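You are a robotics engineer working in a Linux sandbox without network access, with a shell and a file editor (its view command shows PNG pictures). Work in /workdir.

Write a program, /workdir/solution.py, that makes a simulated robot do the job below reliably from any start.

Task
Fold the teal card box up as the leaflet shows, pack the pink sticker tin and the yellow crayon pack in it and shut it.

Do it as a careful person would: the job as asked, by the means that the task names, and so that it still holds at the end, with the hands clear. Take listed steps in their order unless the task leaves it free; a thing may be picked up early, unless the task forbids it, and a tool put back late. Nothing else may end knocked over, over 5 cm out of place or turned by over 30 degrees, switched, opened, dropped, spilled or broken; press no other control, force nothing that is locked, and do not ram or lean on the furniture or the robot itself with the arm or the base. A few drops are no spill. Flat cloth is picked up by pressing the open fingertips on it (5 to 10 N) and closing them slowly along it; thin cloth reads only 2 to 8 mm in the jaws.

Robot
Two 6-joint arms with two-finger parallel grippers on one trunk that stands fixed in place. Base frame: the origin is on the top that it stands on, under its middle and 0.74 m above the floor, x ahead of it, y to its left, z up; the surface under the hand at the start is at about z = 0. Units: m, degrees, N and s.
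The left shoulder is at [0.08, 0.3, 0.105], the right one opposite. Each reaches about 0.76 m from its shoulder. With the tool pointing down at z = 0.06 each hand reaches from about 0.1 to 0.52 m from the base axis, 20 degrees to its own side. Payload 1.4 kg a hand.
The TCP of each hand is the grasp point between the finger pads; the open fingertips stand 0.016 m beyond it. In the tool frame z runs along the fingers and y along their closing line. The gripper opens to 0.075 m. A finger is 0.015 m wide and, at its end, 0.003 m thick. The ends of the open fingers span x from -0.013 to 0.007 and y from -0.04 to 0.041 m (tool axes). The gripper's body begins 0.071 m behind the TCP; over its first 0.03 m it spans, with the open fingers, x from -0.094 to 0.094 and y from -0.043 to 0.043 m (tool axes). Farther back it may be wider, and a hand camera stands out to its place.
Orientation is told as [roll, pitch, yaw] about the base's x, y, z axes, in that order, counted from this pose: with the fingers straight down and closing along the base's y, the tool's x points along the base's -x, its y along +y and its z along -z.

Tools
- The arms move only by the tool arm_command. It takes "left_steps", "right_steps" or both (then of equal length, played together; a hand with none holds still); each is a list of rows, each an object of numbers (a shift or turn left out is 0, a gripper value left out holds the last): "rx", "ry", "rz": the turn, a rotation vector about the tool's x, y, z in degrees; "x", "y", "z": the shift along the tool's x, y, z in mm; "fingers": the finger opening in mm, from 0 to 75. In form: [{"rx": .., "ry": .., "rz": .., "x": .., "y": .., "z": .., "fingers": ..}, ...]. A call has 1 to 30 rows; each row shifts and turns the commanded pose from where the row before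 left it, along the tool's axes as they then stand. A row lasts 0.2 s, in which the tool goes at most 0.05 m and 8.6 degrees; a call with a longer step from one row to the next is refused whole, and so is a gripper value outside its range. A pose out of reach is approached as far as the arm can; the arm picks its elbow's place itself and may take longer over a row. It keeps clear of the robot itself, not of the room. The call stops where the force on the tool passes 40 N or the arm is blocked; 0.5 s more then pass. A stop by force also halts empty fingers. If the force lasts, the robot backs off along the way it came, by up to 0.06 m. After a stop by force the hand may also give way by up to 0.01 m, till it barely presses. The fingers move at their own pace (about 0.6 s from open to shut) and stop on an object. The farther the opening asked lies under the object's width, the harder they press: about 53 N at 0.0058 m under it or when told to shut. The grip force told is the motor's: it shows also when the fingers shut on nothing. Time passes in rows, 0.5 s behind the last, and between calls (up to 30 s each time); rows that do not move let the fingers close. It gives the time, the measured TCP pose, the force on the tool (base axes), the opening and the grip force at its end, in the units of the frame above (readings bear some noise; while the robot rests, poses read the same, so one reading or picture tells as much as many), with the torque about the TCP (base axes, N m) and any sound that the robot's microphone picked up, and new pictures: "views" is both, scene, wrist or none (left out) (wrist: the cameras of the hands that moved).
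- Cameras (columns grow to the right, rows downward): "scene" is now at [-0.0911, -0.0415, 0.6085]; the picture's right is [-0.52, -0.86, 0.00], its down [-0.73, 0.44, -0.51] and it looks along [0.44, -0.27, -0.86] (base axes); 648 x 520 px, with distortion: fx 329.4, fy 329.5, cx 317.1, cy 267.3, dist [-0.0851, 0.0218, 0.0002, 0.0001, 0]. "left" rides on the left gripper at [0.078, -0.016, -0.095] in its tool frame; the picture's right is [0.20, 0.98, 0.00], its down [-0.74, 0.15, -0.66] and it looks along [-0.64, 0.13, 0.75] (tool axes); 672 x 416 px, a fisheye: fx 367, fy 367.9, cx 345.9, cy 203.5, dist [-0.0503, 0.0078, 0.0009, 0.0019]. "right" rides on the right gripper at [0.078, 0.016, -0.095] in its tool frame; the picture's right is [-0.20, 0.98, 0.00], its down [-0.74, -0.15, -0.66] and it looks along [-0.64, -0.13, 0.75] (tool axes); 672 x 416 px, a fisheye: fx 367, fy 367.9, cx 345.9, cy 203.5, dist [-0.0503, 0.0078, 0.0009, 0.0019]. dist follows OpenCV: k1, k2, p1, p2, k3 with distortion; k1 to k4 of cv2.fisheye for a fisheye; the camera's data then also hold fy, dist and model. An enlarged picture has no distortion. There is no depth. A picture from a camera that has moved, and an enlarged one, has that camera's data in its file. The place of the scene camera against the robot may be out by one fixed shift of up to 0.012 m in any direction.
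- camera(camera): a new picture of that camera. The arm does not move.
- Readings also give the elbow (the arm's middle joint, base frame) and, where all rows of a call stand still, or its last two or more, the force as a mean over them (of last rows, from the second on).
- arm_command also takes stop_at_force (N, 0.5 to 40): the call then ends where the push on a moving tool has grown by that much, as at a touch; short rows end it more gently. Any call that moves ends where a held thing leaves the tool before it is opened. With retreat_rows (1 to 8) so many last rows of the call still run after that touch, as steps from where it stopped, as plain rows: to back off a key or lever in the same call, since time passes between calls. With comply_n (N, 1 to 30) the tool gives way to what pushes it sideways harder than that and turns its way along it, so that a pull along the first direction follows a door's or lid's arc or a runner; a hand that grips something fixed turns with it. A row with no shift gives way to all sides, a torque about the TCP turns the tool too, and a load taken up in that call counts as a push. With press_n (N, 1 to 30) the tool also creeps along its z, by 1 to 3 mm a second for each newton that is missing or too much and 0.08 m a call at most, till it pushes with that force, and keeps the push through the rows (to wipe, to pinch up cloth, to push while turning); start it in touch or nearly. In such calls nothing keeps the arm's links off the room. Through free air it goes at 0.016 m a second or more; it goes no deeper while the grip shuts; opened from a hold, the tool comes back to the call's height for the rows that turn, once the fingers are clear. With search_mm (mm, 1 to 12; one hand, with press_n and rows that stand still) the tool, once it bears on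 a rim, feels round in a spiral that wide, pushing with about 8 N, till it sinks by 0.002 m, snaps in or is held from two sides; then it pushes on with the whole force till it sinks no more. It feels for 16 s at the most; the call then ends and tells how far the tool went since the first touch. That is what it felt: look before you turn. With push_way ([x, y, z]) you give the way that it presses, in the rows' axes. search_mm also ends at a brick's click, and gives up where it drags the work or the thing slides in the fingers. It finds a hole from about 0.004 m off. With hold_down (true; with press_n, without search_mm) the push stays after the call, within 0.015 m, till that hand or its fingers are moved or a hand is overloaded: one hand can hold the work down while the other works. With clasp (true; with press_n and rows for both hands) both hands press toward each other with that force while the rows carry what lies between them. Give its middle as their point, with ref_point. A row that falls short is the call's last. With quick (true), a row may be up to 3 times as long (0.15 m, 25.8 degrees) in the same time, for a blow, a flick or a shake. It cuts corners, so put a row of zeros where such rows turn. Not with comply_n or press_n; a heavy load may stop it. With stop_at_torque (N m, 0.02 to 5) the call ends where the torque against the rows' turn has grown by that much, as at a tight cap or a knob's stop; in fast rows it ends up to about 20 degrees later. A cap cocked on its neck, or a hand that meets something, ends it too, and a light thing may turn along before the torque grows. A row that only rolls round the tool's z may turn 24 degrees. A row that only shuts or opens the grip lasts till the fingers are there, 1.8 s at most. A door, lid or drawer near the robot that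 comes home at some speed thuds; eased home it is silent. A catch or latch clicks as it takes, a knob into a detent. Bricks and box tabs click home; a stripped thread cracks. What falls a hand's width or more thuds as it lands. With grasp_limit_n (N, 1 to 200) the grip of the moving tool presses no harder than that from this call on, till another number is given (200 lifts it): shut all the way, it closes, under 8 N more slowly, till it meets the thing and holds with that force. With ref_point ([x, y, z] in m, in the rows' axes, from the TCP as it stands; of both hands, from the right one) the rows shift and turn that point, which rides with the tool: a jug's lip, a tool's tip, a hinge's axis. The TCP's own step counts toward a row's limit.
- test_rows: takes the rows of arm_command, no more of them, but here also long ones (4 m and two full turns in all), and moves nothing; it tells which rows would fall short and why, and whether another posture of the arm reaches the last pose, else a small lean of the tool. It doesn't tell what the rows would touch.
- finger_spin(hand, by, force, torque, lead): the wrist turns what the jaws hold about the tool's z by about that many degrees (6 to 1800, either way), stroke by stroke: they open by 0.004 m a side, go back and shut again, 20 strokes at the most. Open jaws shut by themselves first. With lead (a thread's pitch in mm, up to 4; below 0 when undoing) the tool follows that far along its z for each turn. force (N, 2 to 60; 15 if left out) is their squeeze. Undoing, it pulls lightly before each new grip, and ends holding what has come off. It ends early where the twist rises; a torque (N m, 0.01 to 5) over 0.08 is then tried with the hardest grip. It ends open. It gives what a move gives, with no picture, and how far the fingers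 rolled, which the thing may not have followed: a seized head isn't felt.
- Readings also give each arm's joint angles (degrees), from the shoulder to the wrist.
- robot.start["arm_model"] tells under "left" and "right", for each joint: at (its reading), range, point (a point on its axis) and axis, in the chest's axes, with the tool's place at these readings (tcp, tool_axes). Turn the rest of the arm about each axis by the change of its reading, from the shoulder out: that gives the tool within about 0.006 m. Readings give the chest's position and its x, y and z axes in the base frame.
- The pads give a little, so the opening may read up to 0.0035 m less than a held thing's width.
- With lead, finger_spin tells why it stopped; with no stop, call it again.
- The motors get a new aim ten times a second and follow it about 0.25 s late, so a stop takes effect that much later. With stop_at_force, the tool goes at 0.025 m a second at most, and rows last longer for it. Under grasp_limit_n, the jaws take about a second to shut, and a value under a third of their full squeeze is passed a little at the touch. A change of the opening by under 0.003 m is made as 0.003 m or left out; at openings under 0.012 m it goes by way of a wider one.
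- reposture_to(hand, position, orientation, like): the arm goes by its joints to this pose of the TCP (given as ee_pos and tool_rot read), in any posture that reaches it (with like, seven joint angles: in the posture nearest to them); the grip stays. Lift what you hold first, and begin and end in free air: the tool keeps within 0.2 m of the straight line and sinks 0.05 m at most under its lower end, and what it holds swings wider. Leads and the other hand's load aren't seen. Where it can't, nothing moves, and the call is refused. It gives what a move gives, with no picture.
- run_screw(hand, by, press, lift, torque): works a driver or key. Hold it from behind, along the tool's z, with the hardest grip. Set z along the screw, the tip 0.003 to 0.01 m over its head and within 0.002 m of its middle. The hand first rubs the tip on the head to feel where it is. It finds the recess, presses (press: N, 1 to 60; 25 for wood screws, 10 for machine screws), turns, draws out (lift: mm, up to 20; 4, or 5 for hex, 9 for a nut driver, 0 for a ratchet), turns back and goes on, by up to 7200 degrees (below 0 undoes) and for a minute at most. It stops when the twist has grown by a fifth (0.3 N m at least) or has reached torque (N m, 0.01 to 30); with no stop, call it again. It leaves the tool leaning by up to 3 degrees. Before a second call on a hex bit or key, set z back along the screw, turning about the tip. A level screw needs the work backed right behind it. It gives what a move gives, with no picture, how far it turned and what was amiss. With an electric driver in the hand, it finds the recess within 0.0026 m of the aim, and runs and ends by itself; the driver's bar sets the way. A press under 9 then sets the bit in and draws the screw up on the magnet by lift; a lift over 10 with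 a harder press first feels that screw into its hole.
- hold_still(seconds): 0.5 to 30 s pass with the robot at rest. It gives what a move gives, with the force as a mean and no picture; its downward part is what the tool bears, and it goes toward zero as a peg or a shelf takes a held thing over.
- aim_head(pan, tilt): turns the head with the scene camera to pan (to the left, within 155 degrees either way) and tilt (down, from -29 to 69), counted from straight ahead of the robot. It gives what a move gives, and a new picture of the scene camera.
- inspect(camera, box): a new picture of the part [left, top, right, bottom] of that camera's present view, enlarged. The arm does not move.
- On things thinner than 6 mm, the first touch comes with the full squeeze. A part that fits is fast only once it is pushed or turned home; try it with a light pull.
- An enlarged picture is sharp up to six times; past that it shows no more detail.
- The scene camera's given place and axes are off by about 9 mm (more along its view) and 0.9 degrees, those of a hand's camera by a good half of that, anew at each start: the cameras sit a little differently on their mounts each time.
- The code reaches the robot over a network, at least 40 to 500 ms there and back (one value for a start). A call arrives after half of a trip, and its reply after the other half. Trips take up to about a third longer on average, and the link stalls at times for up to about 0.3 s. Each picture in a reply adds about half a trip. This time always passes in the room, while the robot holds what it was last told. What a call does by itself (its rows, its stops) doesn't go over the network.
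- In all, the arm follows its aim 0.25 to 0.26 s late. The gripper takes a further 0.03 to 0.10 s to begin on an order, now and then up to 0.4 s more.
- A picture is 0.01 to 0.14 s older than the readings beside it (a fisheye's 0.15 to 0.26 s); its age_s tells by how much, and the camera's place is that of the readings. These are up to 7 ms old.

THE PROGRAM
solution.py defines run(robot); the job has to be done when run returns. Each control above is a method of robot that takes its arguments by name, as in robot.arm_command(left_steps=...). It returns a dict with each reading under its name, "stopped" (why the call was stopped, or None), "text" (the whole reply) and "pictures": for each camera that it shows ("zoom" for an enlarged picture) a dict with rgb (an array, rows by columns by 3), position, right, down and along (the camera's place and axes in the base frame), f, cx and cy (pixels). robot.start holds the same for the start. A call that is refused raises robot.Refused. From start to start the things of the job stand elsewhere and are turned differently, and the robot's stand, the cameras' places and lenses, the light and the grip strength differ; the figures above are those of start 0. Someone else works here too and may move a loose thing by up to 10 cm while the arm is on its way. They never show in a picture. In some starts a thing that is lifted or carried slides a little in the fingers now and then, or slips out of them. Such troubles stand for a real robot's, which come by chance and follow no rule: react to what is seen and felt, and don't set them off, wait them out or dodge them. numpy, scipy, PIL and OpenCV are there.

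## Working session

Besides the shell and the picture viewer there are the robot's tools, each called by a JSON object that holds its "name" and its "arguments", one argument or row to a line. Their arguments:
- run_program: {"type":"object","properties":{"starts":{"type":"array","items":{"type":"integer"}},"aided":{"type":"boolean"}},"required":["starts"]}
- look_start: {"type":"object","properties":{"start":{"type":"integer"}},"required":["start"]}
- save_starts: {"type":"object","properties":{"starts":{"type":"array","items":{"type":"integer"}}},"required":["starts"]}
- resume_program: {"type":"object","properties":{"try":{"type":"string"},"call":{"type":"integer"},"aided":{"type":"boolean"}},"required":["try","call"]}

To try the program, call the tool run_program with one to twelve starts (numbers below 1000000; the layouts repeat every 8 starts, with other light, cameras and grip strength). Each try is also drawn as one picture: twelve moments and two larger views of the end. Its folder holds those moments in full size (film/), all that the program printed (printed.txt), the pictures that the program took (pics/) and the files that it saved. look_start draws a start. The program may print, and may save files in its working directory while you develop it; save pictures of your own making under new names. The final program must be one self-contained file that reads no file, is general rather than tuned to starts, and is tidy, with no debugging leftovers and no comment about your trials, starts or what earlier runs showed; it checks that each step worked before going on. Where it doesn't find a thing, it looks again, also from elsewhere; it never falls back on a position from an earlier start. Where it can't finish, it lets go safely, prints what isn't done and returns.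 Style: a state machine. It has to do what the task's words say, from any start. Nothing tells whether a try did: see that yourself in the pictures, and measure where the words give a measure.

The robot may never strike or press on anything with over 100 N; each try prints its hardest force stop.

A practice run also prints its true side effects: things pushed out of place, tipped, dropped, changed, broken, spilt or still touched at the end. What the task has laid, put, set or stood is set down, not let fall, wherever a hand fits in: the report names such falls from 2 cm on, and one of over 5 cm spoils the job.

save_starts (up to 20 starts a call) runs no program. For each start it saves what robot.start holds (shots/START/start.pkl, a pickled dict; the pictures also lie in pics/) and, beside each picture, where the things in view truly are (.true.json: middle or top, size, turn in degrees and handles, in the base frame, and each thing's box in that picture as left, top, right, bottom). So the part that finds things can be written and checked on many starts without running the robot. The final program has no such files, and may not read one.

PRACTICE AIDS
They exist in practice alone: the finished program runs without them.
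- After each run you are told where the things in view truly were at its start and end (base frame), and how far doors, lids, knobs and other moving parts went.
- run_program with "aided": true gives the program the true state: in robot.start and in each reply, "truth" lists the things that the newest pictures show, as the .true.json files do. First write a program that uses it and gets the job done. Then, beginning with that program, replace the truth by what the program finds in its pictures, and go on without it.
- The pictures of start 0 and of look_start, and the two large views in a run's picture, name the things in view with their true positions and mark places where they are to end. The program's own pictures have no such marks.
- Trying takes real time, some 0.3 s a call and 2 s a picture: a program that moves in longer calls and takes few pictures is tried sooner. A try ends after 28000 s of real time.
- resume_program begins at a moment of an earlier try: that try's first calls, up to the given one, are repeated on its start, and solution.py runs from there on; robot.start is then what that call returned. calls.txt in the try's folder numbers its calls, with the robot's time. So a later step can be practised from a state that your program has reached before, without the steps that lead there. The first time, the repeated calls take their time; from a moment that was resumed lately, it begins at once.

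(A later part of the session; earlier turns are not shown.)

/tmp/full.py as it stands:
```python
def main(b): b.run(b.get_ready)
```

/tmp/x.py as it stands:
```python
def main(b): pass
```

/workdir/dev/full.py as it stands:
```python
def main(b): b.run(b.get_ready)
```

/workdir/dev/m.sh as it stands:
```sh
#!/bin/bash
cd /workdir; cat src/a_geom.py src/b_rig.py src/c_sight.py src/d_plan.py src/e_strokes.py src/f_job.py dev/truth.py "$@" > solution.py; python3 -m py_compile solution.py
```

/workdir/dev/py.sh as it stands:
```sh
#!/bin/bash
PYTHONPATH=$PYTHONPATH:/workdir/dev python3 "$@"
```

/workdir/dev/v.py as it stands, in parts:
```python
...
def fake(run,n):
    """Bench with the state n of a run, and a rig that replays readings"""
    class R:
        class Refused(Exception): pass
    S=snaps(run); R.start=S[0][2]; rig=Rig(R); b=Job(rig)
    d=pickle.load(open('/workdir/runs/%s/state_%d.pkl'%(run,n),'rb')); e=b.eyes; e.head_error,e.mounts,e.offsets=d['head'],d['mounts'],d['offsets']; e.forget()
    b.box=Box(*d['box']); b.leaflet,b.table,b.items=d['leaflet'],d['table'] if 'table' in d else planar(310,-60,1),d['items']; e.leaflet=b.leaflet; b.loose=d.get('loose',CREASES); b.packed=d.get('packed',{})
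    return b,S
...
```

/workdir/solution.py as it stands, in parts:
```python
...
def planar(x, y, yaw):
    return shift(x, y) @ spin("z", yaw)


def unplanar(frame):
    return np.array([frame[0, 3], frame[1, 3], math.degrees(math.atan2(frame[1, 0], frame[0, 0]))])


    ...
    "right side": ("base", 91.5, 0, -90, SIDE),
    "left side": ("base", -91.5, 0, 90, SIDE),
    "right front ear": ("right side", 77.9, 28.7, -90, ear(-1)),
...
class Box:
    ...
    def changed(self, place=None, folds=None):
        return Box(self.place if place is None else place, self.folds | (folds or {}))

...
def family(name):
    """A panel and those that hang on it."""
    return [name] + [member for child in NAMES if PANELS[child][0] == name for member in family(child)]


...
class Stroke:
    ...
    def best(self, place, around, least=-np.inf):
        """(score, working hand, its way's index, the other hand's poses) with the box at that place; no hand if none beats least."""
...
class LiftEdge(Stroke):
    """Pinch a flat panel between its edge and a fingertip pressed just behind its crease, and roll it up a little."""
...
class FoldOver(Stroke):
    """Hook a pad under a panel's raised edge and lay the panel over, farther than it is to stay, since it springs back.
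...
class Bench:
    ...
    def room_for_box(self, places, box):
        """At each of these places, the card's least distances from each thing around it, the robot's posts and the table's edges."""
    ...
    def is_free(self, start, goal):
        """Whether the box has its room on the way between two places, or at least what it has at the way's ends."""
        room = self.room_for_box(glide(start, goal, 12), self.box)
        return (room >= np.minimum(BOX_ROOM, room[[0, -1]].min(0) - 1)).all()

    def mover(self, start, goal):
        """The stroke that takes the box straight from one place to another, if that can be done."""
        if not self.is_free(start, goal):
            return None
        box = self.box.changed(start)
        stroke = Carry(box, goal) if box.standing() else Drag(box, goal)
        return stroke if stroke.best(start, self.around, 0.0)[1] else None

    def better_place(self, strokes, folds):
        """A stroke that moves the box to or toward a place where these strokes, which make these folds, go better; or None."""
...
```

```bash
cd /workdir && cat dev/lo.sh; cat dev/v.py; cat > /tmp/t1.py <<'EOF'
from v import *
import solution as S
b,SN=fake('086_start49',116)
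S.P=print
print(unplanar(b.box.place), {k:round(v) for k,v in b.box.folds.items() if abs(v)>3}, {k:unplanar(v) for k,v in b.items.items()})
name='left side'; way=-1
spots = [(-way * u, v, cost) for u in (0, 50) for v, cost in ((-170, 10), (-110, 6), (-60, 0), (60, 0), (110, 6), (170, 10))]
places=(-30,-15,0,15,30); lifted={name:15}
le=LiftEdge(b.box,name,places); fo=FoldOver(b.box.changed(folds=lifted),name,places,{name:[156]},28,spots,family(name)[1:])
print(le.best(b.box.place,b.around,-12)[:2],fo.best(b.box.place,b.around,-12)[:2])
print(b.room_for_box([b.box.place],b.box))
for g in [(252,123,-2),(274,8,38),(230,110,38),(230,60,38),(260,20,38),(300,41,39)]:
    G=planar(*g); print(g,b.room_for_box([G],b.box).round(0),b.is_free(b.box.place,G),b.mover(b.box.place,G),le.best(G,b.around,-12)[:2],fo.best(G,b.around,-12)[:2])
m=b.better_place([fo,le],lifted)
EOF
dev/m.sh /tmp/x.py; dev/py.sh /tmp/t1.py
```

```text
#!/bin/bash
cd /workdir; d=$(ls -dt runs/*_start* | head -${1:-1} | tac); for x in $d; do sed -E 's/array|np.float64//g; s/ +/ /g; s/\[ /[/g' $x/out.txt | grep -v "^END\|^ at \[" | cut -c1-${2:-150}; done
import sys,os,pickle,time; sys.path.insert(0,'/workdir'); os.chdir('/tmp')
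from solution import *
import solution
from PIL import Image
def snaps(run):
    out=[]
    if os.path.exists('/workdir/runs/%s/snaps.pkl'%run): L=pickle.load(open('/workdir/runs/%s/snaps.pkl'%run,'rb'))
    else:
        L=[]; f=open('/workdir/runs/%s/snaps2.pkl'%run,'rb')
        while f.peek(1):
            pics,r,T=pickle.load(f); L.append(({c:p|dict(rgb=cv2.imdecode(p['rgb'],1)) for c,p in pics.items()},r,T))
    for pics,r,T in L:
        for c,p in pics.items(): out.append((c,p,r,T))
    return out
def tbox(T):
    TRUTH.clear(); TRUTH.update(T); return true_box()
class FakeRig: pass
def reading(r,h):
    pose=shift(*np.array(r[h+'_ee_pos'])*1000); pose[:3,:3]=Rotation.from_euler('xyz',r[h+'_tool_rot'],degrees=True).as_matrix()@DOWN[:3,:3]; return pose
def draw(view,rim,name=None):
    im=view.colours.clip(0,255).astype(np.uint8).copy()
    for p in view.card_border[0]: im[int(round(p[1])),int(round(p[0]))]=(255,255,0)
    for p,d in zip(rim.pixels,rim.distance): cv2.circle(im,tuple(int(round(v)) for v in p),1,(0,255,0) if d<2.5 else (255,0,0),-1)
    if name: Image.fromarray(im).save(name)
    return im
def sheet(ims,cols,name='/tmp/m0.png',scale=1):
    h=max(i.shape[0] for i in ims); w=max(i.shape[1] for i in ims); S=np.zeros((h*((len(ims)+cols-1)//cols),w*cols,3),np.uint8)
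    for k,i in enumerate(ims): S[k//cols*h:k//cols*h+i.shape[0],k%cols*w:k%cols*w+i.shape[1]]=i
    Image.fromarray(cv2.resize(S,None,fx=scale,fy=scale,interpolation=cv2.INTER_AREA)).save(name)
def plot(x,y,w=200,h=150):
    im=np.full((h,w,3),255,np.uint8); cv2.rectangle(im,(0,0),(w-1,h-1),(0,0,0)); x0,x1=min(x),max(x); m=np.median(y); y0,y1=m-2.5,m+2.5
    X=lambda a:int(10+(a-x0)/(x1-x0+1e-9)*(w-20)); Y=lambda b:int(h-10-(b-y0)/(y1-y0)*(h-20))
    cv2.line(im,(X(0),0),(X(0),h),(200,200,200))
    for a,b in zip(x,y): cv2.circle(im,(X(a),Y(b)),2,(200,0,0),-1)
    cv2.putText(im,'x %.1f..%.1f y %.1f+-2.5'%(x0,x1,m),(3,12),0,.38,(0,0,200)); return im
def fake(run,n):
    """Bench with the state n of a run, and a rig that replays readings"""
    class R:
        class Refused(Exception): pass
    S=snaps(run); R.start=S[0][2]; rig=Rig(R); b=Job(rig)
    d=pickle.load(open('/workdir/runs/%s/state_%d.pkl'%(run,n),'rb')); e=b.eyes; e.head_error,e.mounts,e.offsets=d['head'],d['mounts'],d['offsets']; e.forget()
    b.box=Box(*d['box']); b.leaflet,b.table,b.items=d['leaflet'],d['table'] if 'table' in d else planar(310,-60,1),d['items']; e.leaflet=b.leaflet; b.loose=d.get('loose',CREASES); b.packed=d.get('packed',{})
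    return b,S
def view_of(b,snap):
    c,p,r,T=snap; b.rig.reply=r; e=b.eyes
    if c in HANDS:
        v=View(p); arm=b.rig.arms[c]; v.pose=arm.pose()@e.mounts[c]; return e.hide_arms(v,arm)
    return e.from_head(p)
def why(b,st,place=None):
    place=b.box.place if place is None else place
    sc,h,se,holds=st.best(place,b.around,-200)
    i=se; se=st.settings[i]; box=st.box.changed(place)
    room=b.around.including(box.blocks(st.touched)); J=joints_for(h,st.key_poses(place)[i])
    print('score %.1f'%sc,h,se if np.ndim(se[0])<1 else '','cost %.1f'%st.costs[i],'clear',room.clearance(h,J,st.gap,True),'jroom',room.joint_room(h,J))
    W=room.covers(h,J,st.gap).astype(np.float32)
    print('  swept links',st.clear_of_swept(carry(inverse(place),W[None,:,0]),IS_LINK))
    for hold,p in zip(st.holds,holds):
        r2=b.around.including(st.in_the_way(hold,box)); j=joints_for(OTHER[h],p); k=np.abs(place@hold.poses-p).max((1,2)).argmin()
        print('  hold cost %.1f'%hold.costs[k],'clear',r2.clearance(OTHER[h],j,hold.gap,True),'apart',arms_apart(W[hold.span],r2.covers(OTHER[h],j,hold.gap)[0]))
    return J
def top(b,boxes=(),s=0.3):
    im=np.full((int(1000*s),int(1600*s),3),255,np.uint8); px=lambda p:np.c_[(800-np.asarray(p)[:,1])*s,(850-np.asarray(p)[:,0])*s].astype(np.int32)
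    rect=lambda F,a,c:carry(F,[(-a,-c,0),(a,-c,0),(a,c,0),(-a,c,0)])
    cv2.fillPoly(im,[px(rect(b.table,*TABLE))],(235,225,205))
    for F,h in b.around.blocks[:2]:
        cv2.polylines(im,[cv2.convexHull(px(carry(F,h*np.array(list(itertools.product((-1,1),repeat=3))))))],True,(90,90,90))
    for h in HANDS: cv2.fillPoly(im,[px(rect(shift(*FOOT[h]),*FOOT_PLATE[:2]))],(60,60,60))
    cv2.circle(im,tuple(int(v) for v in px([[0,0]])[0]),int(42*s),(60,60,60),-1)
    for c in b.box.corners().values(): cv2.fillPoly(im,[px(c)],(60,160,160)); cv2.polylines(im,[px(c)],True,(0,80,80))
    for o in boxes:
        for c in o.corners().values(): cv2.polylines(im,[px(c)],True,(200,0,0))
    for n,p in b.items.items(): cv2.fillPoly(im,[px(rect(p,*ITEMS[n][:2]/2))],(240,120,170) if 'pink' in n else (230,190,0))
    return im
def layout(l):
    import glob; run='060_start%d'%l; n=min(int(f.split('_')[-1][:-4]) for f in glob.glob('/workdir/runs/%s/state_*.pkl'%run)); b,SN=fake(run,n); T={}
    for s in SN[:8]: T.update(s[3])
    b.items={k:planar(T[k]['centre'][0]*1000,T[k]['centre'][1]*1000,T[k]['yaw']) for k in ITEMS}
    return b
[201.9 110.4  37.5] {'right side': 84, 'right front ear': -40, 'right back ear': -41} {'pink sticker tin': array([  39.1, -249. ,  153.7]), 'yellow crayon pack': array([ 315.9, -368.5,   32.6])}
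(np.float64(18.8), 'left') (np.float64(3.807753067705594), 'right')
[[ 11.3 101.4 290.4 419.2 182.3 234.7 136.2 108.3 298.2   5.8]]
(252, 123, -2) [[ 22. 114. 287. 376. 181. 238. 159. 120. 296. 176.]] False None (np.float64(16.0), 'right') (np.float64(5.7357049124581465), 'right')
(274, 8, 38) [[ 27.  56. 217. 523. 151. 117. 143.  71. 262.  77.]] False None (np.float64(20.0), 'left') (np.float64(19.286356244768413), 'right')
(230, 110, 38) [[ -8.  75. 261. 421. 195. 225. 157.  93. 311.  33.]] True <solution.Carry object at 0x7f7fee771a90> (np.float64(20.0), 'left') (np.float64(14.108196548822296), 'right')
(230, 60, 38) [[  4.  74. 261. 471. 154. 177. 128.  66. 268.  33.]] False None (np.float64(18.048160874758633), 'left') (np.float64(14.405883015300905), 'right')
(260, 20, 38) [[ 29.  57. 231. 511. 149. 131. 132.  53. 259.  63.]] False None (np.float64(20.0), 'left') (np.float64(15.895219203404018), 'right')
(300, 41, 39) [[ -6.  12. 189. 492. 193. 151. 176.  65. 305. 101.]] False None (np.float64(20.0), 'left') (np.float64(16.14209725516183), 'right')
MOVE None -1.9
```

```bash
cd /workdir && cp -r src bak/src_094 && dev/m.sh dev/full.py
```

```text
(no output)
```

{"name": "run_program", "arguments": {
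  "starts": [56,57,58,59,60,61,62,63,65,71,79,67],
  "aided": true
}}

```text
start 56: the program ran to its end; ended at 1562 s after 641 calls; force stops 4, the hardest at 48 N; side effects: none; picture: runs/095_start56/film.png
truly, at the start (base frame, m): teal card box middle [0.156, -0.147, 0.002], turned 5.0 degrees; pink sticker tin middle [0.079, -0.51, 0.009], turned -1.0 degrees; teal card box inside top [0.156, -0.145, 0.003], turned 5.0 degrees; yellow crayon pack middle [0.233, -0.492, 0.008], turned -22.0 degrees; teal card box inner wall middle [0.172, -0.321, 0.002], turned to -0.0 degrees (shut 90.0, open 0.0); teal card box wall top middle [0.169, -0.289, 0.002], turned to -0.0 degrees (shut 90.0, open 0.0); teal card box right lid wing middle [0.244, 0.082, 0.002], turned to 0.0 degrees (shut 90.0, open 0.0); teal card box front wall middle [0.166, -0.257, 0.002], turned to -0.0 degrees (shut 90.0, open 0.0); teal card box left front ear middle [0.046, -0.265, 0.002], turned to -0.0 degrees (shut 90.0, open 0.0); teal card box lid flap middle [0.126, 0.169, 0.002], turned to 0.0 degrees (shut 90.0, open 0.0); teal card box right front ear middle [0.286, -0.243, 0.002], turned to -0.0 degrees (shut 90.0, open 0.0); teal card box lid middle [0.136, 0.069, 0.002], turned to 0.0 degrees (shut 90.0, open 0.0); teal card box right back ear middle [0.266, -0.028, 0.002], turned to 0.0 degrees (shut 90.0, open 0.0); teal card box left side middle [0.036, -0.158, 0.002], turned to 0.0 degrees (shut 90.0, open 0.0); teal card box back wall middle [0.145, -0.036, 0.002], turned to -0.0 degrees (shut 90.0, open 0.0); teal card box right side middle [0.276, -0.135, 0.002], turned to -0.0 degrees (shut 90.0, open 0.0)
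truly, at the end (base frame, m): teal card box middle [0.27, -0.103, 0.002], turned -29.0 degrees; teal card box inside top [0.271, -0.101, 0.003], turned -29.0 degrees; teal card box wall top middle [0.231, -0.171, 0.06], turned to 80.2 degrees (shut 90.0, open 0.0); teal card box front wall middle [0.23, -0.174, 0.031], turned to 89.6 degrees (shut 90.0, open 0.0); teal card box inner wall middle [0.233, -0.168, 0.032], turned to 99.0 degrees (shut 90.0, open 0.0); teal card box lid flap middle [0.235, -0.164, 0.028], turned to 85.4 degrees (shut 90.0, open 0.0); card box leaflet middle [0.471, -0.211, 0.133], turned -108.0 degrees; teal card box right side middle [0.349, -0.147, 0.031], turned to 90.7 degrees (shut 90.0, open 0.0); teal card box right lid wing middle [0.346, -0.14, 0.034], turned to 96.4 degrees (shut 90.0, open 0.0); teal card box left front ear middle [0.177, -0.141, 0.031], turned to 89.6 degrees (shut 90.0, open 0.0); teal card box lid middle [0.273, -0.097, 0.056], turned to 94.5 degrees (shut 90.0, open 0.0); teal card box right back ear middle [0.362, -0.065, 0.03], turned to 89.5 degrees (shut 90.0, open 0.0); teal card box left lid wing middle [0.198, -0.057, 0.034], turned to 94.2 degrees (shut 90.0, open 0.0); teal card box left side middle [0.19, -0.058, 0.031], turned to 89.9 degrees (shut 90.0, open 0.0); teal card box back wall middle [0.31, -0.031, 0.031], turned to 88.0 degrees (shut 90.0, open 0.0); teal card box left back ear middle [0.254, -0.004, 0.031], turned to 89.5 degrees (shut 90.0, open 0.0)
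truly, parts that move: teal card box inner wall turns from 90 (shut) to 0 (open) degrees: -0 at the start, -0 to 130.2 on the way, 99 at the end; teal card box wall top turns from 90 (shut) to 0 (open) degrees: -0 at the start, -0.4 to 81.1 on the way, 80.2 at the end; teal card box right lid wing turns from 90 (shut) to 0 (open) degrees: 0 at the start, 0 to 172 on the way, 96.4 at the end; teal card box front wall turns from 90 (shut) to 0 (open) degrees: -0 at the start, -0.2 to 90.6 on the way, 89.6 at the end; teal card box left front ear turns from 90 (shut) to 0 (open) degrees: -0 at the start, -78.8 to 161.2 on the way, 89.6 at the end; teal card box lid flap turns from 90 (shut) to 0 (open) degrees: 0 at the start, -0.1 to 110.6 on the way, 85.4 at the end; teal card box right front ear turns from 90 (shut) to 0 (open) degrees: -0 at the start, -74.4 to 162.5 on the way, 89.6 at the end; teal card box lid turns from 90 (shut) to 0 (open) degrees: 0 at the start, -5.3 to 94.5 on the way, 94.5 at the end
crease_lid_parts: left arm: stopped in row 7 (left hand): the force on the tool passed its limit at 48 N (the readings are from after the stop); the commanded pose is now the measured one
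crease_lid_parts: left arm: stopped in row 7 (left hand): the force on the tool passed its limit at 44 N (the readings are from after the stop); the commanded pose is now the measured one
crease_lid_parts: left arm: stopped in row 7 (left hand): the force on the tool passed its limit at 45 N (the readings are from after the stop); the commanded pose is now the measured one
crease_lid_parts: left arm: stopped in row 7 (left hand): the force on the tool passed its limit at 47 N (the readings are from after the stop); the commanded pose is now the measured one
The box is folded, packed and shut.

start 57: the program ran to its end; ended at 2066 s after 912 calls; force stops 7, the hardest at 55 N; side effects: none; picture: runs/095_start57/film.png
truly, at the start (base frame, m): teal card box middle [0.189, 0.108, 0.002], turned 38.0 degrees; pink sticker tin middle [0.04, -0.155, 0.009], turned -18.0 degrees; teal card box inside top [0.188, 0.11, 0.003], turned 38.0 degrees; yellow crayon pack middle [0.303, -0.127, 0.008], turned 34.0 degrees; card box leaflet middle [0.497, 0.256, 0.133], turned -96.0 degrees; teal card box right side middle [0.284, 0.183, 0.002], turned to -0.0 degrees (shut 90.0, open 0.0); teal card box right back ear middle [0.217, 0.267, 0.002], turned to 0.0 degrees (shut 90.0, open 0.0); teal card box right front ear middle [0.35, 0.098, 0.002], turned to -0.0 degrees (shut 90.0, open 0.0); teal card box right lid wing middle [0.139, 0.349, 0.002], turned to 0.0 degrees (shut 90.0, open 0.0); teal card box inner wall middle [0.297, -0.029, 0.002], turned to -0.0 degrees (shut 90.0, open 0.0); teal card box back wall middle [0.12, 0.195, 0.002], turned to -0.0 degrees (shut 90.0, open 0.0); teal card box front wall middle [0.257, 0.021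, 0.002], turned to -0.0 degrees (shut 90.0, open 0.0); teal card box wall top middle [0.277, -0.004, 0.002], turned to -0.0 degrees (shut 90.0, open 0.0); teal card box left front ear middle [0.161, -0.051, 0.002], turned to -0.0 degrees (shut 90.0, open 0.0); teal card box lid middle [0.055, 0.278, 0.002], turned to -0.0 degrees (shut 90.0, open 0.0); teal card box left side middle [0.094, 0.034, 0.002], turned to 0.0 degrees (shut 90.0, open 0.0)
truly, at the end (base frame, m): teal card box middle [0.309, -0.12, 0.002], turned 2.0 degrees; pink sticker tin middle [0.34, -0.118, 0.012], turned 92.0 degrees; teal card box inside top [0.309, -0.118, 0.003], turned 2.0 degrees; yellow crayon pack middle [0.268, -0.119, 0.011], turned 92.0 degrees; teal card box wall top middle [0.312, -0.198, 0.06], turned to 87.3 degrees (shut 90.0, open 0.0); teal card box left front ear middle [0.249, -0.201, 0.031], turned to 89.6 degrees (shut 90.0, open 0.0); teal card box front wall middle [0.312, -0.202, 0.031], turned to 89.5 degrees (shut 90.0, open 0.0); teal card box inner wall middle [0.311, -0.195, 0.031], turned to 92.1 degrees (shut 90.0, open 0.0); teal card box lid flap middle [0.311, -0.19, 0.028], turned to 85.3 degrees (shut 90.0, open 0.0); card box leaflet middle [0.497, 0.256, 0.133], turned -96.0 degrees; teal card box lid middle [0.308, -0.113, 0.056], turned to 94.5 degrees (shut 90.0, open 0.0); teal card box left side middle [0.217, -0.123, 0.031], turned to 89.7 degrees (shut 90.0, open 0.0); teal card box left lid wing middle [0.223, -0.119, 0.034], turned to 93.3 degrees (shut 90.0, open 0.0); teal card box right lid wing middle [0.393, -0.112, 0.034], turned to 94.9 degrees (shut 90.0, open 0.0); teal card box right side middle [0.4, -0.116, 0.031], turned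 to 90.7 degrees (shut 90.0, open 0.0); teal card box left back ear middle [0.243, -0.044, 0.031], turned to 89.5 degrees (shut 90.0, open 0.0)
truly, parts that move: teal card box right side turns from 90 (shut) to 0 (open) degrees: -0 at the start, -0 to 161.5 on the way, 90.7 at the end; teal card box right back ear turns from 90 (shut) to 0 (open) degrees: 0 at the start, -78.9 to 172 on the way, 89.5 at the end; teal card box right front ear turns from 90 (shut) to 0 (open) degrees: -0 at the start, -78.8 to 158.5 on the way, 89.6 at the end; teal card box right lid wing turns from 90 (shut) to 0 (open) degrees: 0 at the start, 0 to 172 on the way, 94.9 at the end; teal card box inner wall turns from 90 (shut) to 0 (open) degrees: -0 at the start, -0.1 to 122 on the way, 92.1 at the end; teal card box back wall turns from 90 (shut) to 0 (open) degrees: -0 at the start, -1.4 to 90.5 on the way, 88 at the end; teal card box front wall turns from 90 (shut) to 0 (open) degrees: -0 at the start, -0.3 to 90.5 on the way, 89.5 at the end; teal card box wall top turns from 90 (shut) to 0 (open) degrees: -0 at the start, -1.1 to 91.2 on the way, 87.3 at the end
make_room: the pink sticker tin has been moved
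make_room: the pink sticker tin has been moved
make_room: the pink sticker tin has been moved
crease_lid_parts: left arm: stopped in row 8 (left hand): the force on the tool passed its limit at 43 N (the readings are from after the stop); the commanded pose is now the measured one
shut: right arm: stopped in row 4 (right hand): the force on the tool passed its limit at 52 N (the readings are from after the stop); the commanded pose is now the measured one
shut: right arm: stopped in row 16 (right hand): the force on the tool passed its limit at 43 N (the readings are from after the stop); the commanded pose is now the measured one
shut: right arm: stopped in row 28 (right hand): the force on the tool passed its limit at 46 N (the readings are from after the stop); the commanded pose is now the measured one
shut: right arm: stopped in row 28 (right hand): the force on the tool passed its limit at 55 N (the readings are from after the stop); the commanded pose is now the measured one
shut: right arm: stopped in row 15 (right hand): the force on the tool passed its limit at 44 N (the readings are from after the stop); the commanded pose is now the measured one
shut: right arm: stopped in row 16 (right hand): the force on the tool passed its limit at 46 N (the readings are from after the stop); the commanded pose is now the measured one
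The box is folded, packed and shut.

start 58: the program ran to its end; ended at 1744 s after 773 calls; force stops 1, the hardest at 40 N; side effects: none; picture: runs/095_start58/film.png
truly, at the start (base frame, m): teal card box middle [0.165, 0.125, 0.002], turned 12.0 degrees; pink sticker tin middle [0.037, -0.107, 0.009], turned 11.0 degrees; teal card box inside top [0.165, 0.127, 0.003], turned 12.0 degrees; yellow crayon pack middle [0.219, -0.141, 0.008], turned 6.0 degrees; teal card box right back ear middle [0.261, 0.256, 0.002], turned to 0.0 degrees (shut 90.0, open 0.0); card box leaflet middle [0.459, 0.308, 0.133], turned -76.0 degrees; teal card box right lid wing middle [0.227, 0.363, 0.002], turned to 0.0 degrees (shut 90.0, open 0.0); teal card box right side middle [0.283, 0.15, 0.002], turned to -0.0 degrees (shut 90.0, open 0.0); teal card box back wall middle [0.142, 0.234, 0.002], turned to -0.0 degrees (shut 90.0, open 0.0); teal card box lid middle [0.12, 0.337, 0.002], turned to 0.0 degrees (shut 90.0, open 0.0); teal card box lid flap middle [0.1, 0.436, 0.002], turned to 0.0 degrees (shut 90.0, open 0.0); teal card box right front ear middle [0.305, 0.045, 0.002], turned to -0.0 degrees (shut 90.0, open 0.0); teal card box left lid wing middle [0.013, 0.318, 0.002], turned to 0.0 degrees (shut 90.0, open 0.0); teal card box left back ear middle [0.025, 0.206, 0.002], turned to 0.0 degrees (shut 90.0, open 0.0); teal card box front wall middle [0.188, 0.017, 0.002], turned to -0.0 degrees (shut 90.0, open 0.0); teal card box inner wall middle [0.202, -0.046, 0.002], turned to -0.0 degrees (shut 90.0, open 0.0)
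truly, at the end (base frame, m): teal card box middle [0.352, -0.062, 0.002], turned 23.0 degrees; pink sticker tin middle [0.319, -0.081, 0.012], turned -68.0 degrees; teal card box inside top [0.351, -0.06, 0.003], turned 23.0 degrees; card box leaflet middle [0.459, 0.308, 0.133], turned -76.0 degrees; teal card box left front ear middle [0.324, -0.158, 0.031], turned to 89.6 degrees (shut 90.0, open 0.0); teal card box wall top middle [0.382, -0.134, 0.059], turned to 92.3 degrees (shut 90.0, open 0.0); teal card box front wall middle [0.383, -0.138, 0.031], turned to 89.5 degrees (shut 90.0, open 0.0); teal card box inner wall middle [0.38, -0.131, 0.031], turned to 87.0 degrees (shut 90.0, open 0.0); teal card box lid flap middle [0.379, -0.127, 0.035], turned to 87.7 degrees (shut 90.0, open 0.0); teal card box left side middle [0.267, -0.097, 0.031], turned to 89.8 degrees (shut 90.0, open 0.0); teal card box left lid wing middle [0.271, -0.091, 0.037], turned to 94.0 degrees (shut 90.0, open 0.0); teal card box lid middle [0.349, -0.055, 0.06], turned to 92.1 degrees (shut 90.0, open 0.0); teal card box left back ear middle [0.264, -0.013, 0.031], turned to 89.6 degrees (shut 90.0, open 0.0); teal card box right lid wing middle [0.427, -0.027, 0.038], turned to 100.8 degrees (shut 90.0, open 0.0); teal card box right back ear middle [0.379, 0.034, 0.031], turned to 89.5 degrees (shut 90.0, open 0.0); teal card box right side middle [0.436, -0.027, 0.031], turned to 89.6 degrees (shut 90.0, open 0.0)
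truly, parts that move: teal card box right back ear turns from 90 (shut) to 0 (open) degrees: 0 at the start, -78.5 to 172 on the way, 89.5 at the end; teal card box right lid wing turns from 90 (shut) to 0 (open) degrees: 0 at the start, 0 to 172 on the way, 100.8 at the end; teal card box right side turns from 90 (shut) to 0 (open) degrees: -0 at the start, -0 to 161.4 on the way, 89.6 at the end; teal card box back wall turns from 90 (shut) to 0 (open) degrees: -0 at the start, -1.1 to 90.4 on the way, 87.9 at the end; teal card box lid turns from 90 (shut) to 0 (open) degrees: 0 at the start, -2.9 to 92.1 on the way, 92.1 at the end; teal card box lid flap turns from 90 (shut) to 0 (open) degrees: 0 at the start, 0 to 106.7 on the way, 87.7 at the end; teal card box right front ear turns from 90 (shut) to 0 (open) degrees: -0 at the start, -78.6 to 157 on the way, 89.6 at the end; teal card box left lid wing turns from 90 (shut) to 0 (open) degrees: 0 at the start, 0 to 172 on the way, 94 at the end
fold_sides: left arm: stopped in row 9 (left hand): the force on the tool passed its limit at 40 N (the readings are from after the stop); the commanded pose is now the measured one
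The box is folded, packed and shut.

start 59: the program ran to its end; ended at 1867 s after 741 calls; force stops 3, the hardest at 44 N; side effects: none; picture: runs/095_start59/film.png
truly, at the start (base frame, m): teal card box middle [0.19, 0.111, 0.002], turned -8.0 degrees; pink sticker tin middle [0.059, -0.168, 0.009], turned 31.0 degrees; teal card box inside top [0.19, 0.113, 0.003], turned -8.0 degrees; yellow crayon pack middle [0.21, -0.225, 0.008], turned 27.0 degrees; card box leaflet middle [0.52, 0.224, 0.133], turned -87.0 degrees; teal card box right lid wing middle [0.329, 0.313, 0.002], turned to 0.0 degrees (shut 90.0, open 0.0); teal card box right back ear middle [0.324, 0.201, 0.002], turned to 0.0 degrees (shut 90.0, open 0.0); teal card box lid middle [0.221, 0.325, 0.002], turned to 0.0 degrees (shut 90.0, open 0.0); teal card box back wall middle [0.206, 0.221, 0.002], turned to -0.0 degrees (shut 90.0, open 0.0); teal card box lid flap middle [0.235, 0.425, 0.002], turned to 0.0 degrees (shut 90.0, open 0.0); teal card box right side middle [0.309, 0.094, 0.002], turned to -0.0 degrees (shut 90.0, open 0.0); teal card box left lid wing middle [0.113, 0.344, 0.002], turned to 0.0 degrees (shut 90.0, open 0.0); teal card box right front ear middle [0.294, -0.012, 0.002], turned to -0.0 degrees (shut 90.0, open 0.0); teal card box left back ear middle [0.086, 0.235, 0.002], turned to 0.0 degrees (shut 90.0, open 0.0); teal card box inner wall middle [0.165, -0.062, 0.002], turned to -0.0 degrees (shut 90.0, open 0.0); teal card box wall top middle [0.17, -0.03, 0.002], turned to -0.0 degrees (shut 90.0, open 0.0)
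truly, at the end (base frame, m): teal card box middle [0.353, -0.134, 0.002], turned 10.0 degrees; pink sticker tin middle [0.388, -0.133, 0.012], turned -80.0 degrees; teal card box inside top [0.352, -0.133, 0.003], turned 10.0 degrees; yellow crayon pack middle [0.313, -0.139, 0.011], turned 100.0 degrees; teal card box left front ear middle [0.304, -0.222, 0.031], turned to 89.6 degrees (shut 90.0, open 0.0); teal card box wall top middle [0.366, -0.212, 0.06], turned to 81.8 degrees (shut 90.0, open 0.0); teal card box front wall middle [0.366, -0.215, 0.031], turned to 89.6 degrees (shut 90.0, open 0.0); teal card box inner wall middle [0.365, -0.208, 0.032], turned to 97.4 degrees (shut 90.0, open 0.0); teal card box lid flap middle [0.364, -0.204, 0.035], turned to 87.6 degrees (shut 90.0, open 0.0); teal card box left side middle [0.262, -0.15, 0.031], turned to 89.3 degrees (shut 90.0, open 0.0); teal card box left lid wing middle [0.268, -0.145, 0.037], turned to 94.2 degrees (shut 90.0, open 0.0); card box leaflet middle [0.52, 0.224, 0.133], turned -87.0 degrees; teal card box lid middle [0.351, -0.127, 0.059], turned to 92.2 degrees (shut 90.0, open 0.0); teal card box right lid wing middle [0.436, -0.117, 0.037], turned to 94.4 degrees (shut 90.0, open 0.0); teal card box left back ear middle [0.278, -0.067, 0.031], turned to 89.6 degrees (shut 90.0, open 0.0); teal card box right side middle [0.443, -0.119, 0.031], turned to 90.3 degrees (shut 90.0, open 0.0)
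truly, parts that move: teal card box right lid wing turns from 90 (shut) to 0 (open) degrees: 0 at the start, 0 to 172 on the way, 94.4 at the end; teal card box right back ear turns from 90 (shut) to 0 (open) degrees: 0 at the start, -58.4 to 172.1 on the way, 89.6 at the end; teal card box lid turns from 90 (shut) to 0 (open) degrees: 0 at the start, -7 to 92.2 on the way, 92.2 at the end; teal card box back wall turns from 90 (shut) to 0 (open) degrees: -0 at the start, -3.3 to 90.5 on the way, 87.8 at the end; teal card box lid flap turns from 90 (shut) to 0 (open) degrees: 0 at the start, 0 to 106.5 on the way, 87.6 at the end; teal card box right side turns from 90 (shut) to 0 (open) degrees: -0 at the start, -0 to 157.3 on the way, 90.3 at the end; teal card box left lid wing turns from 90 (shut) to 0 (open) degrees: 0 at the start, 0 to 172 on the way, 94.2 at the end; teal card box right front ear turns from 90 (shut) to 0 (open) degrees: -0 at the start, -66.1 to 157.2 on the way, 89.6 at the end
crease_lid_parts: left arm: stopped in row 7 (left hand): the force on the tool passed its limit at 44 N (the readings are from after the stop); the commanded pose is now the measured one
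crease_lid_parts: left arm: stopped in row 7 (left hand): the force on the tool passed its limit at 43 N (the readings are from after the stop); the commanded pose is now the measured one
crease_lid_parts: left arm: stopped in row 7 (left hand): the force on the tool passed its limit at 42 N (the readings are from after the stop); the commanded pose is now the measured one
The box is folded, packed and shut.

start 60: the program ran to its end; ended at 3552 s after 1162 calls; force stops 0; side effects: none; picture: runs/095_start60/film.png
truly, at the start (base frame, m): teal card box middle [0.175, 0.114, 0.002], turned 18.0 degrees; pink sticker tin middle [0.141, -0.159, 0.009], turned 3.0 degrees; teal card box inside top [0.175, 0.115, 0.003], turned 18.0 degrees; yellow crayon pack middle [0.315, -0.17, 0.008], turned 39.0 degrees; teal card box right back ear middle [0.257, 0.253, 0.002], turned to 0.0 degrees (shut 90.0, open 0.0); teal card box right lid wing middle [0.212, 0.356, 0.002], turned to 0.0 degrees (shut 90.0, open 0.0); teal card box right side middle [0.29, 0.151, 0.002], turned to -0.0 degrees (shut 90.0, open 0.0); teal card box back wall middle [0.141, 0.219, 0.002], turned to -0.0 degrees (shut 90.0, open 0.0); card box leaflet middle [0.49, 0.146, 0.133], turned -71.0 degrees; teal card box lid middle [0.109, 0.32, 0.002], turned to 0.0 degrees (shut 90.0, open 0.0); teal card box right front ear middle [0.323, 0.048, 0.002], turned to -0.0 degrees (shut 90.0, open 0.0); teal card box lid flap middle [0.078, 0.416, 0.002], turned to 0.0 degrees (shut 90.0, open 0.0); teal card box inner wall middle [0.229, -0.053, 0.002], turned to -0.0 degrees (shut 90.0, open 0.0); teal card box left lid wing middle [0.004, 0.289, 0.002], turned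 to 0.0 degrees (shut 90.0, open 0.0); teal card box left back ear middle [0.028, 0.179, 0.002], turned to 0.0 degrees (shut 90.0, open 0.0); teal card box front wall middle [0.209, 0.008, 0.002], turned to -0.0 degrees (shut 90.0, open 0.0)
truly, at the end (base frame, m): teal card box middle [0.256, -0.416, 0.002], turned 16.0 degrees; pink sticker tin middle [0.218, -0.42, 0.012], turned 108.0 degrees; teal card box inside top [0.256, -0.414, 0.003], turned 16.0 degrees; yellow crayon pack middle [0.293, -0.402, 0.011], turned 103.0 degrees; teal card box wall top middle [0.278, -0.491, 0.06], turned to 80.2 degrees (shut 90.0, open 0.0); teal card box inner wall middle [0.277, -0.487, 0.032], turned to 99.0 degrees (shut 90.0, open 0.0); teal card box left side middle [0.168, -0.441, 0.031], turned to 88.8 degrees (shut 90.0, open 0.0); teal card box left front ear middle [0.218, -0.508, 0.031], turned to 89.6 degrees (shut 90.0, open 0.0); teal card box front wall middle [0.279, -0.494, 0.031], turned to 89.6 degrees (shut 90.0, open 0.0); teal card box left back ear middle [0.175, -0.359, 0.031], turned to 91.8 degrees (shut 90.0, open 0.0); teal card box right front ear middle [0.338, -0.474, 0.031], turned to 89.6 degrees (shut 90.0, open 0.0); teal card box right side middle [0.344, -0.39, 0.031], turned to 89.3 degrees (shut 90.0, open 0.0); teal card box right back ear middle [0.295, -0.323, 0.031], turned to 89.7 degrees (shut 90.0, open 0.0); teal card box back wall middle [0.226, -0.309, 0.006], turned to 9.4 degrees (shut 90.0, open 0.0); teal card box left lid wing middle [0.115, -0.24, 0.057], turned to 89.8 degrees (shut 90.0, open 0.0); teal card box lid middle [0.198, -0.212, 0.035], turned to 8.7 degrees (shut 90.0, open 0.0)
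truly, parts that move: teal card box right back ear turns from 90 (shut) to 0 (open) degrees: 0 at the start, -78.8 to 172.1 on the way, 89.7 at the end; teal card box right lid wing turns from 90 (shut) to 0 (open) degrees: 0 at the start, 0 to 172 on the way, 94.4 at the end; teal card box right side turns from 90 (shut) to 0 (open) degrees: -0 at the start, -0 to 161.6 on the way, 89.3 at the end; teal card box back wall turns from 90 (shut) to 0 (open) degrees: -0 at the start, -2.3 to 90.4 on the way, 9.4 at the end; teal card box lid turns from 90 (shut) to 0 (open) degrees: 0 at the start, -3.8 to 39.1 on the way, 8.7 at the end; teal card box right front ear turns from 90 (shut) to 0 (open) degrees: -0 at the start, -78.9 to 156.6 on the way, 89.6 at the end; teal card box lid flap turns from 90 (shut) to 0 (open) degrees: 0 at the start, 0 to 99.6 on the way, 39 at the end; teal card box inner wall turns from 90 (shut) to 0 (open) degrees: -0 at the start, -0 to 110.8 on the way, 99 at the end
raise_front_wall: no hand can reach
raise_front_wall: no hand can reach
shut: the box is not made out
recover: the box is not made out
recover: no clear way for the right arm
recover: the box is not made out
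recover: the box is not made out
recover: no clear way for the left arm
recover: no clear way for the right arm
recover: no clear way for the right arm
recover: the box is not made out
recover: the box is not made out
recover: the box is not made out
recover: no clear way for the right arm
recover: no clear way for the left arm
recover: the box is not made out
recover: the box is not made out
recover: no clear way for the right arm
recover: the box is not made out
recover: the box is not made out
recover: the box is not made out
recover: the box is not made out
recover: the box is not made out
recover: the box is not made out
recover: no clear way for the right arm
recover: dev time limit
Not done: shut

start 61: the program ran to its end; ended at 1495 s after 619 calls; force stops 1, the hardest at 40 N; side effects: none; picture: runs/095_start61/film.png
truly, at the start (base frame, m): teal card box middle [0.184, -0.14, 0.002], turned -8.0 degrees; pink sticker tin middle [0.042, -0.456, 0.009], turned -19.0 degrees; teal card box inside top [0.184, -0.138, 0.003], turned -8.0 degrees; yellow crayon pack middle [0.234, -0.498, 0.008], turned -28.0 degrees; teal card box lid flap middle [0.231, 0.174, 0.002], turned to 0.0 degrees (shut 90.0, open 0.0); teal card box inner wall middle [0.159, -0.313, 0.002], turned to -0.0 degrees (shut 90.0, open 0.0); teal card box right lid wing middle [0.325, 0.062, 0.002], turned to 0.0 degrees (shut 90.0, open 0.0); teal card box wall top middle [0.163, -0.281, 0.002], turned to -0.0 degrees (shut 90.0, open 0.0); teal card box lid middle [0.216, 0.074, 0.002], turned to 0.0 degrees (shut 90.0, open 0.0); teal card box front wall middle [0.168, -0.249, 0.002], turned to -0.0 degrees (shut 90.0, open 0.0); teal card box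 right front ear middle [0.288, -0.264, 0.002], turned to -0.0 degrees (shut 90.0, open 0.0); teal card box left front ear middle [0.049, -0.228, 0.002], turned to -0.0 degrees (shut 90.0, open 0.0); teal card box left lid wing middle [0.108, 0.094, 0.002], turned to 0.0 degrees (shut 90.0, open 0.0); teal card box right back ear middle [0.319, -0.051, 0.002], turned to 0.0 degrees (shut 90.0, open 0.0); card box leaflet middle [0.527, -0.08, 0.133], turned -83.0 degrees; teal card box back wall middle [0.2, -0.03, 0.002], turned to -0.0 degrees (shut 90.0, open 0.0)
truly, at the end (base frame, m): teal card box middle [0.24, 0.022, 0.002], turned -24.0 degrees; teal card box left back ear middle [0.216, 0.119, 0.031], turned to 89.7 degrees (shut 90.0, open 0.0); teal card box back wall middle [0.275, 0.097, 0.031], turned to 87.9 degrees (shut 90.0, open 0.0); teal card box right back ear middle [0.33, 0.067, 0.031], turned to 89.5 degrees (shut 90.0, open 0.0); teal card box wall top middle [0.208, -0.05, 0.06], turned to 80.5 degrees (shut 90.0, open 0.0); teal card box left lid wing middle [0.164, 0.061, 0.036], turned to 93.5 degrees (shut 90.0, open 0.0); teal card box front wall middle [0.207, -0.053, 0.031], turned to 89.6 degrees (shut 90.0, open 0.0); teal card box lid middle [0.243, 0.028, 0.059], turned to 92.8 degrees (shut 90.0, open 0.0); teal card box left side middle [0.157, 0.059, 0.031], turned to 89.4 degrees (shut 90.0, open 0.0); teal card box inner wall middle [0.21, -0.046, 0.032], turned to 98.7 degrees (shut 90.0, open 0.0); teal card box lid flap middle [0.212, -0.042, 0.033], turned to 87.1 degrees (shut 90.0, open 0.0); teal card box right side middle [0.324, -0.016, 0.031], turned to 89.5 degrees (shut 90.0, open 0.0); card box leaflet middle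 [0.527, -0.08, 0.133], turned -83.0 degrees; teal card box right lid wing middle [0.32, -0.01, 0.036], turned to 94.7 degrees (shut 90.0, open 0.0); teal card box left front ear middle [0.151, -0.024, 0.031], turned to 89.6 degrees (shut 90.0, open 0.0)
truly, parts that move: teal card box lid flap turns from 90 (shut) to 0 (open) degrees: 0 at the start, 0 to 111.9 on the way, 87.1 at the end; teal card box inner wall turns from 90 (shut) to 0 (open) degrees: -0 at the start, -0 to 124.1 on the way, 98.7 at the end; teal card box right lid wing turns from 90 (shut) to 0 (open) degrees: 0 at the start, 0 to 172 on the way, 94.7 at the end; teal card box wall top turns from 90 (shut) to 0 (open) degrees: -0 at the start, -0.7 to 82.3 on the way, 80.5 at the end; teal card box lid turns from 90 (shut) to 0 (open) degrees: 0 at the start, -4.3 to 92.8 on the way, 92.8 at the end; teal card box front wall turns from 90 (shut) to 0 (open) degrees: -0 at the start, -0.2 to 90.5 on the way, 89.6 at the end; teal card box right front ear turns from 90 (shut) to 0 (open) degrees: -0 at the start, -50 to 156.1 on the way, 89.6 at the end; teal card box left front ear turns from 90 (shut) to 0 (open) degrees: -0 at the start, -78.7 to 154.2 on the way, 89.6 at the end
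fold_sides: right arm: stopped in row 9 (right hand): the force on the tool passed its limit at 40 N (the readings are from after the stop); the commanded pose is now the measured one
The box is folded, packed and shut.

start 62: the program ran to its end; ended at 1924 s after 722 calls; force stops 4, the hardest at 44 N; side effects: none; picture: runs/095_start62/film.png
truly, at the start (base frame, m): teal card box middle [0.214, -0.122, 0.002], turned 1.0 degrees; pink sticker tin middle [0.169, -0.439, 0.009], turned 30.0 degrees; teal card box inside top [0.214, -0.12, 0.003], turned 1.0 degrees; yellow crayon pack middle [0.328, -0.404, 0.008], turned 32.0 degrees; teal card box right lid wing middle [0.321, 0.099, 0.002], turned to 0.0 degrees (shut 90.0, open 0.0); teal card box lid flap middle [0.211, 0.196, 0.002], turned to 0.0 degrees (shut 90.0, open 0.0); teal card box lid middle [0.212, 0.095, 0.002], turned to 0.0 degrees (shut 90.0, open 0.0); teal card box right back ear middle [0.334, -0.013, 0.002], turned to 0.0 degrees (shut 90.0, open 0.0); card box leaflet middle [0.515, -0.027, 0.133], turned -98.0 degrees; teal card box left lid wing middle [0.102, 0.097, 0.002], turned to 0.0 degrees (shut 90.0, open 0.0); teal card box back wall middle [0.213, -0.011, 0.002], turned to -0.0 degrees (shut 90.0, open 0.0); teal card box inner wall middle [0.216, -0.297, 0.002], turned to -0.0 degrees (shut 90.0, open 0.0); teal card box wall top middle [0.216, -0.265, 0.002], turned to -0.0 degrees (shut 90.0, open 0.0); teal card box left front ear middle [0.095, -0.231, 0.002], turned to -0.0 degrees (shut 90.0, open 0.0); teal card box right side middle [0.335, -0.12, 0.002], turned to -0.0 degrees (shut 90.0, open 0.0); teal card box front wall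 middle [0.215, -0.232, 0.002], turned to -0.0 degrees (shut 90.0, open 0.0)
truly, at the end (base frame, m): teal card box middle [0.173, -0.054, 0.002], turned -28.0 degrees; teal card box wall top middle [0.136, -0.124, 0.06], turned to 89.7 degrees (shut 90.0, open 0.0); teal card box right side middle [0.254, -0.097, 0.031], turned to 89.5 degrees (shut 90.0, open 0.0); teal card box right lid wing middle [0.249, -0.09, 0.035], turned to 97.3 degrees (shut 90.0, open 0.0); teal card box front wall middle [0.135, -0.127, 0.031], turned to 89.5 degrees (shut 90.0, open 0.0); teal card box inner wall middle [0.138, -0.121, 0.031], turned to 89.6 degrees (shut 90.0, open 0.0); teal card box lid flap middle [0.14, -0.117, 0.031], turned to 86.4 degrees (shut 90.0, open 0.0); teal card box lid middle [0.176, -0.048, 0.058], turned to 93.5 degrees (shut 90.0, open 0.0); teal card box left front ear middle [0.082, -0.095, 0.03], turned to 89.6 degrees (shut 90.0, open 0.0); teal card box left back ear middle [0.154, 0.043, 0.03], turned to 91.1 degrees (shut 90.0, open 0.0); teal card box back wall middle [0.211, 0.019, 0.031], turned to 88.0 degrees (shut 90.0, open 0.0); teal card box right back ear middle [0.264, -0.014, 0.031], turned to 90.1 degrees (shut 90.0, open 0.0); card box leaflet middle [0.516, -0.027, 0.133], turned -98.0 degrees; teal card box left lid wing middle [0.099, -0.011, 0.035], turned to 94.8 degrees (shut 90.0, open 0.0); teal card box left side middle [0.092, -0.012, 0.031], turned to 91.2 degrees (shut 90.0, open 0.0)
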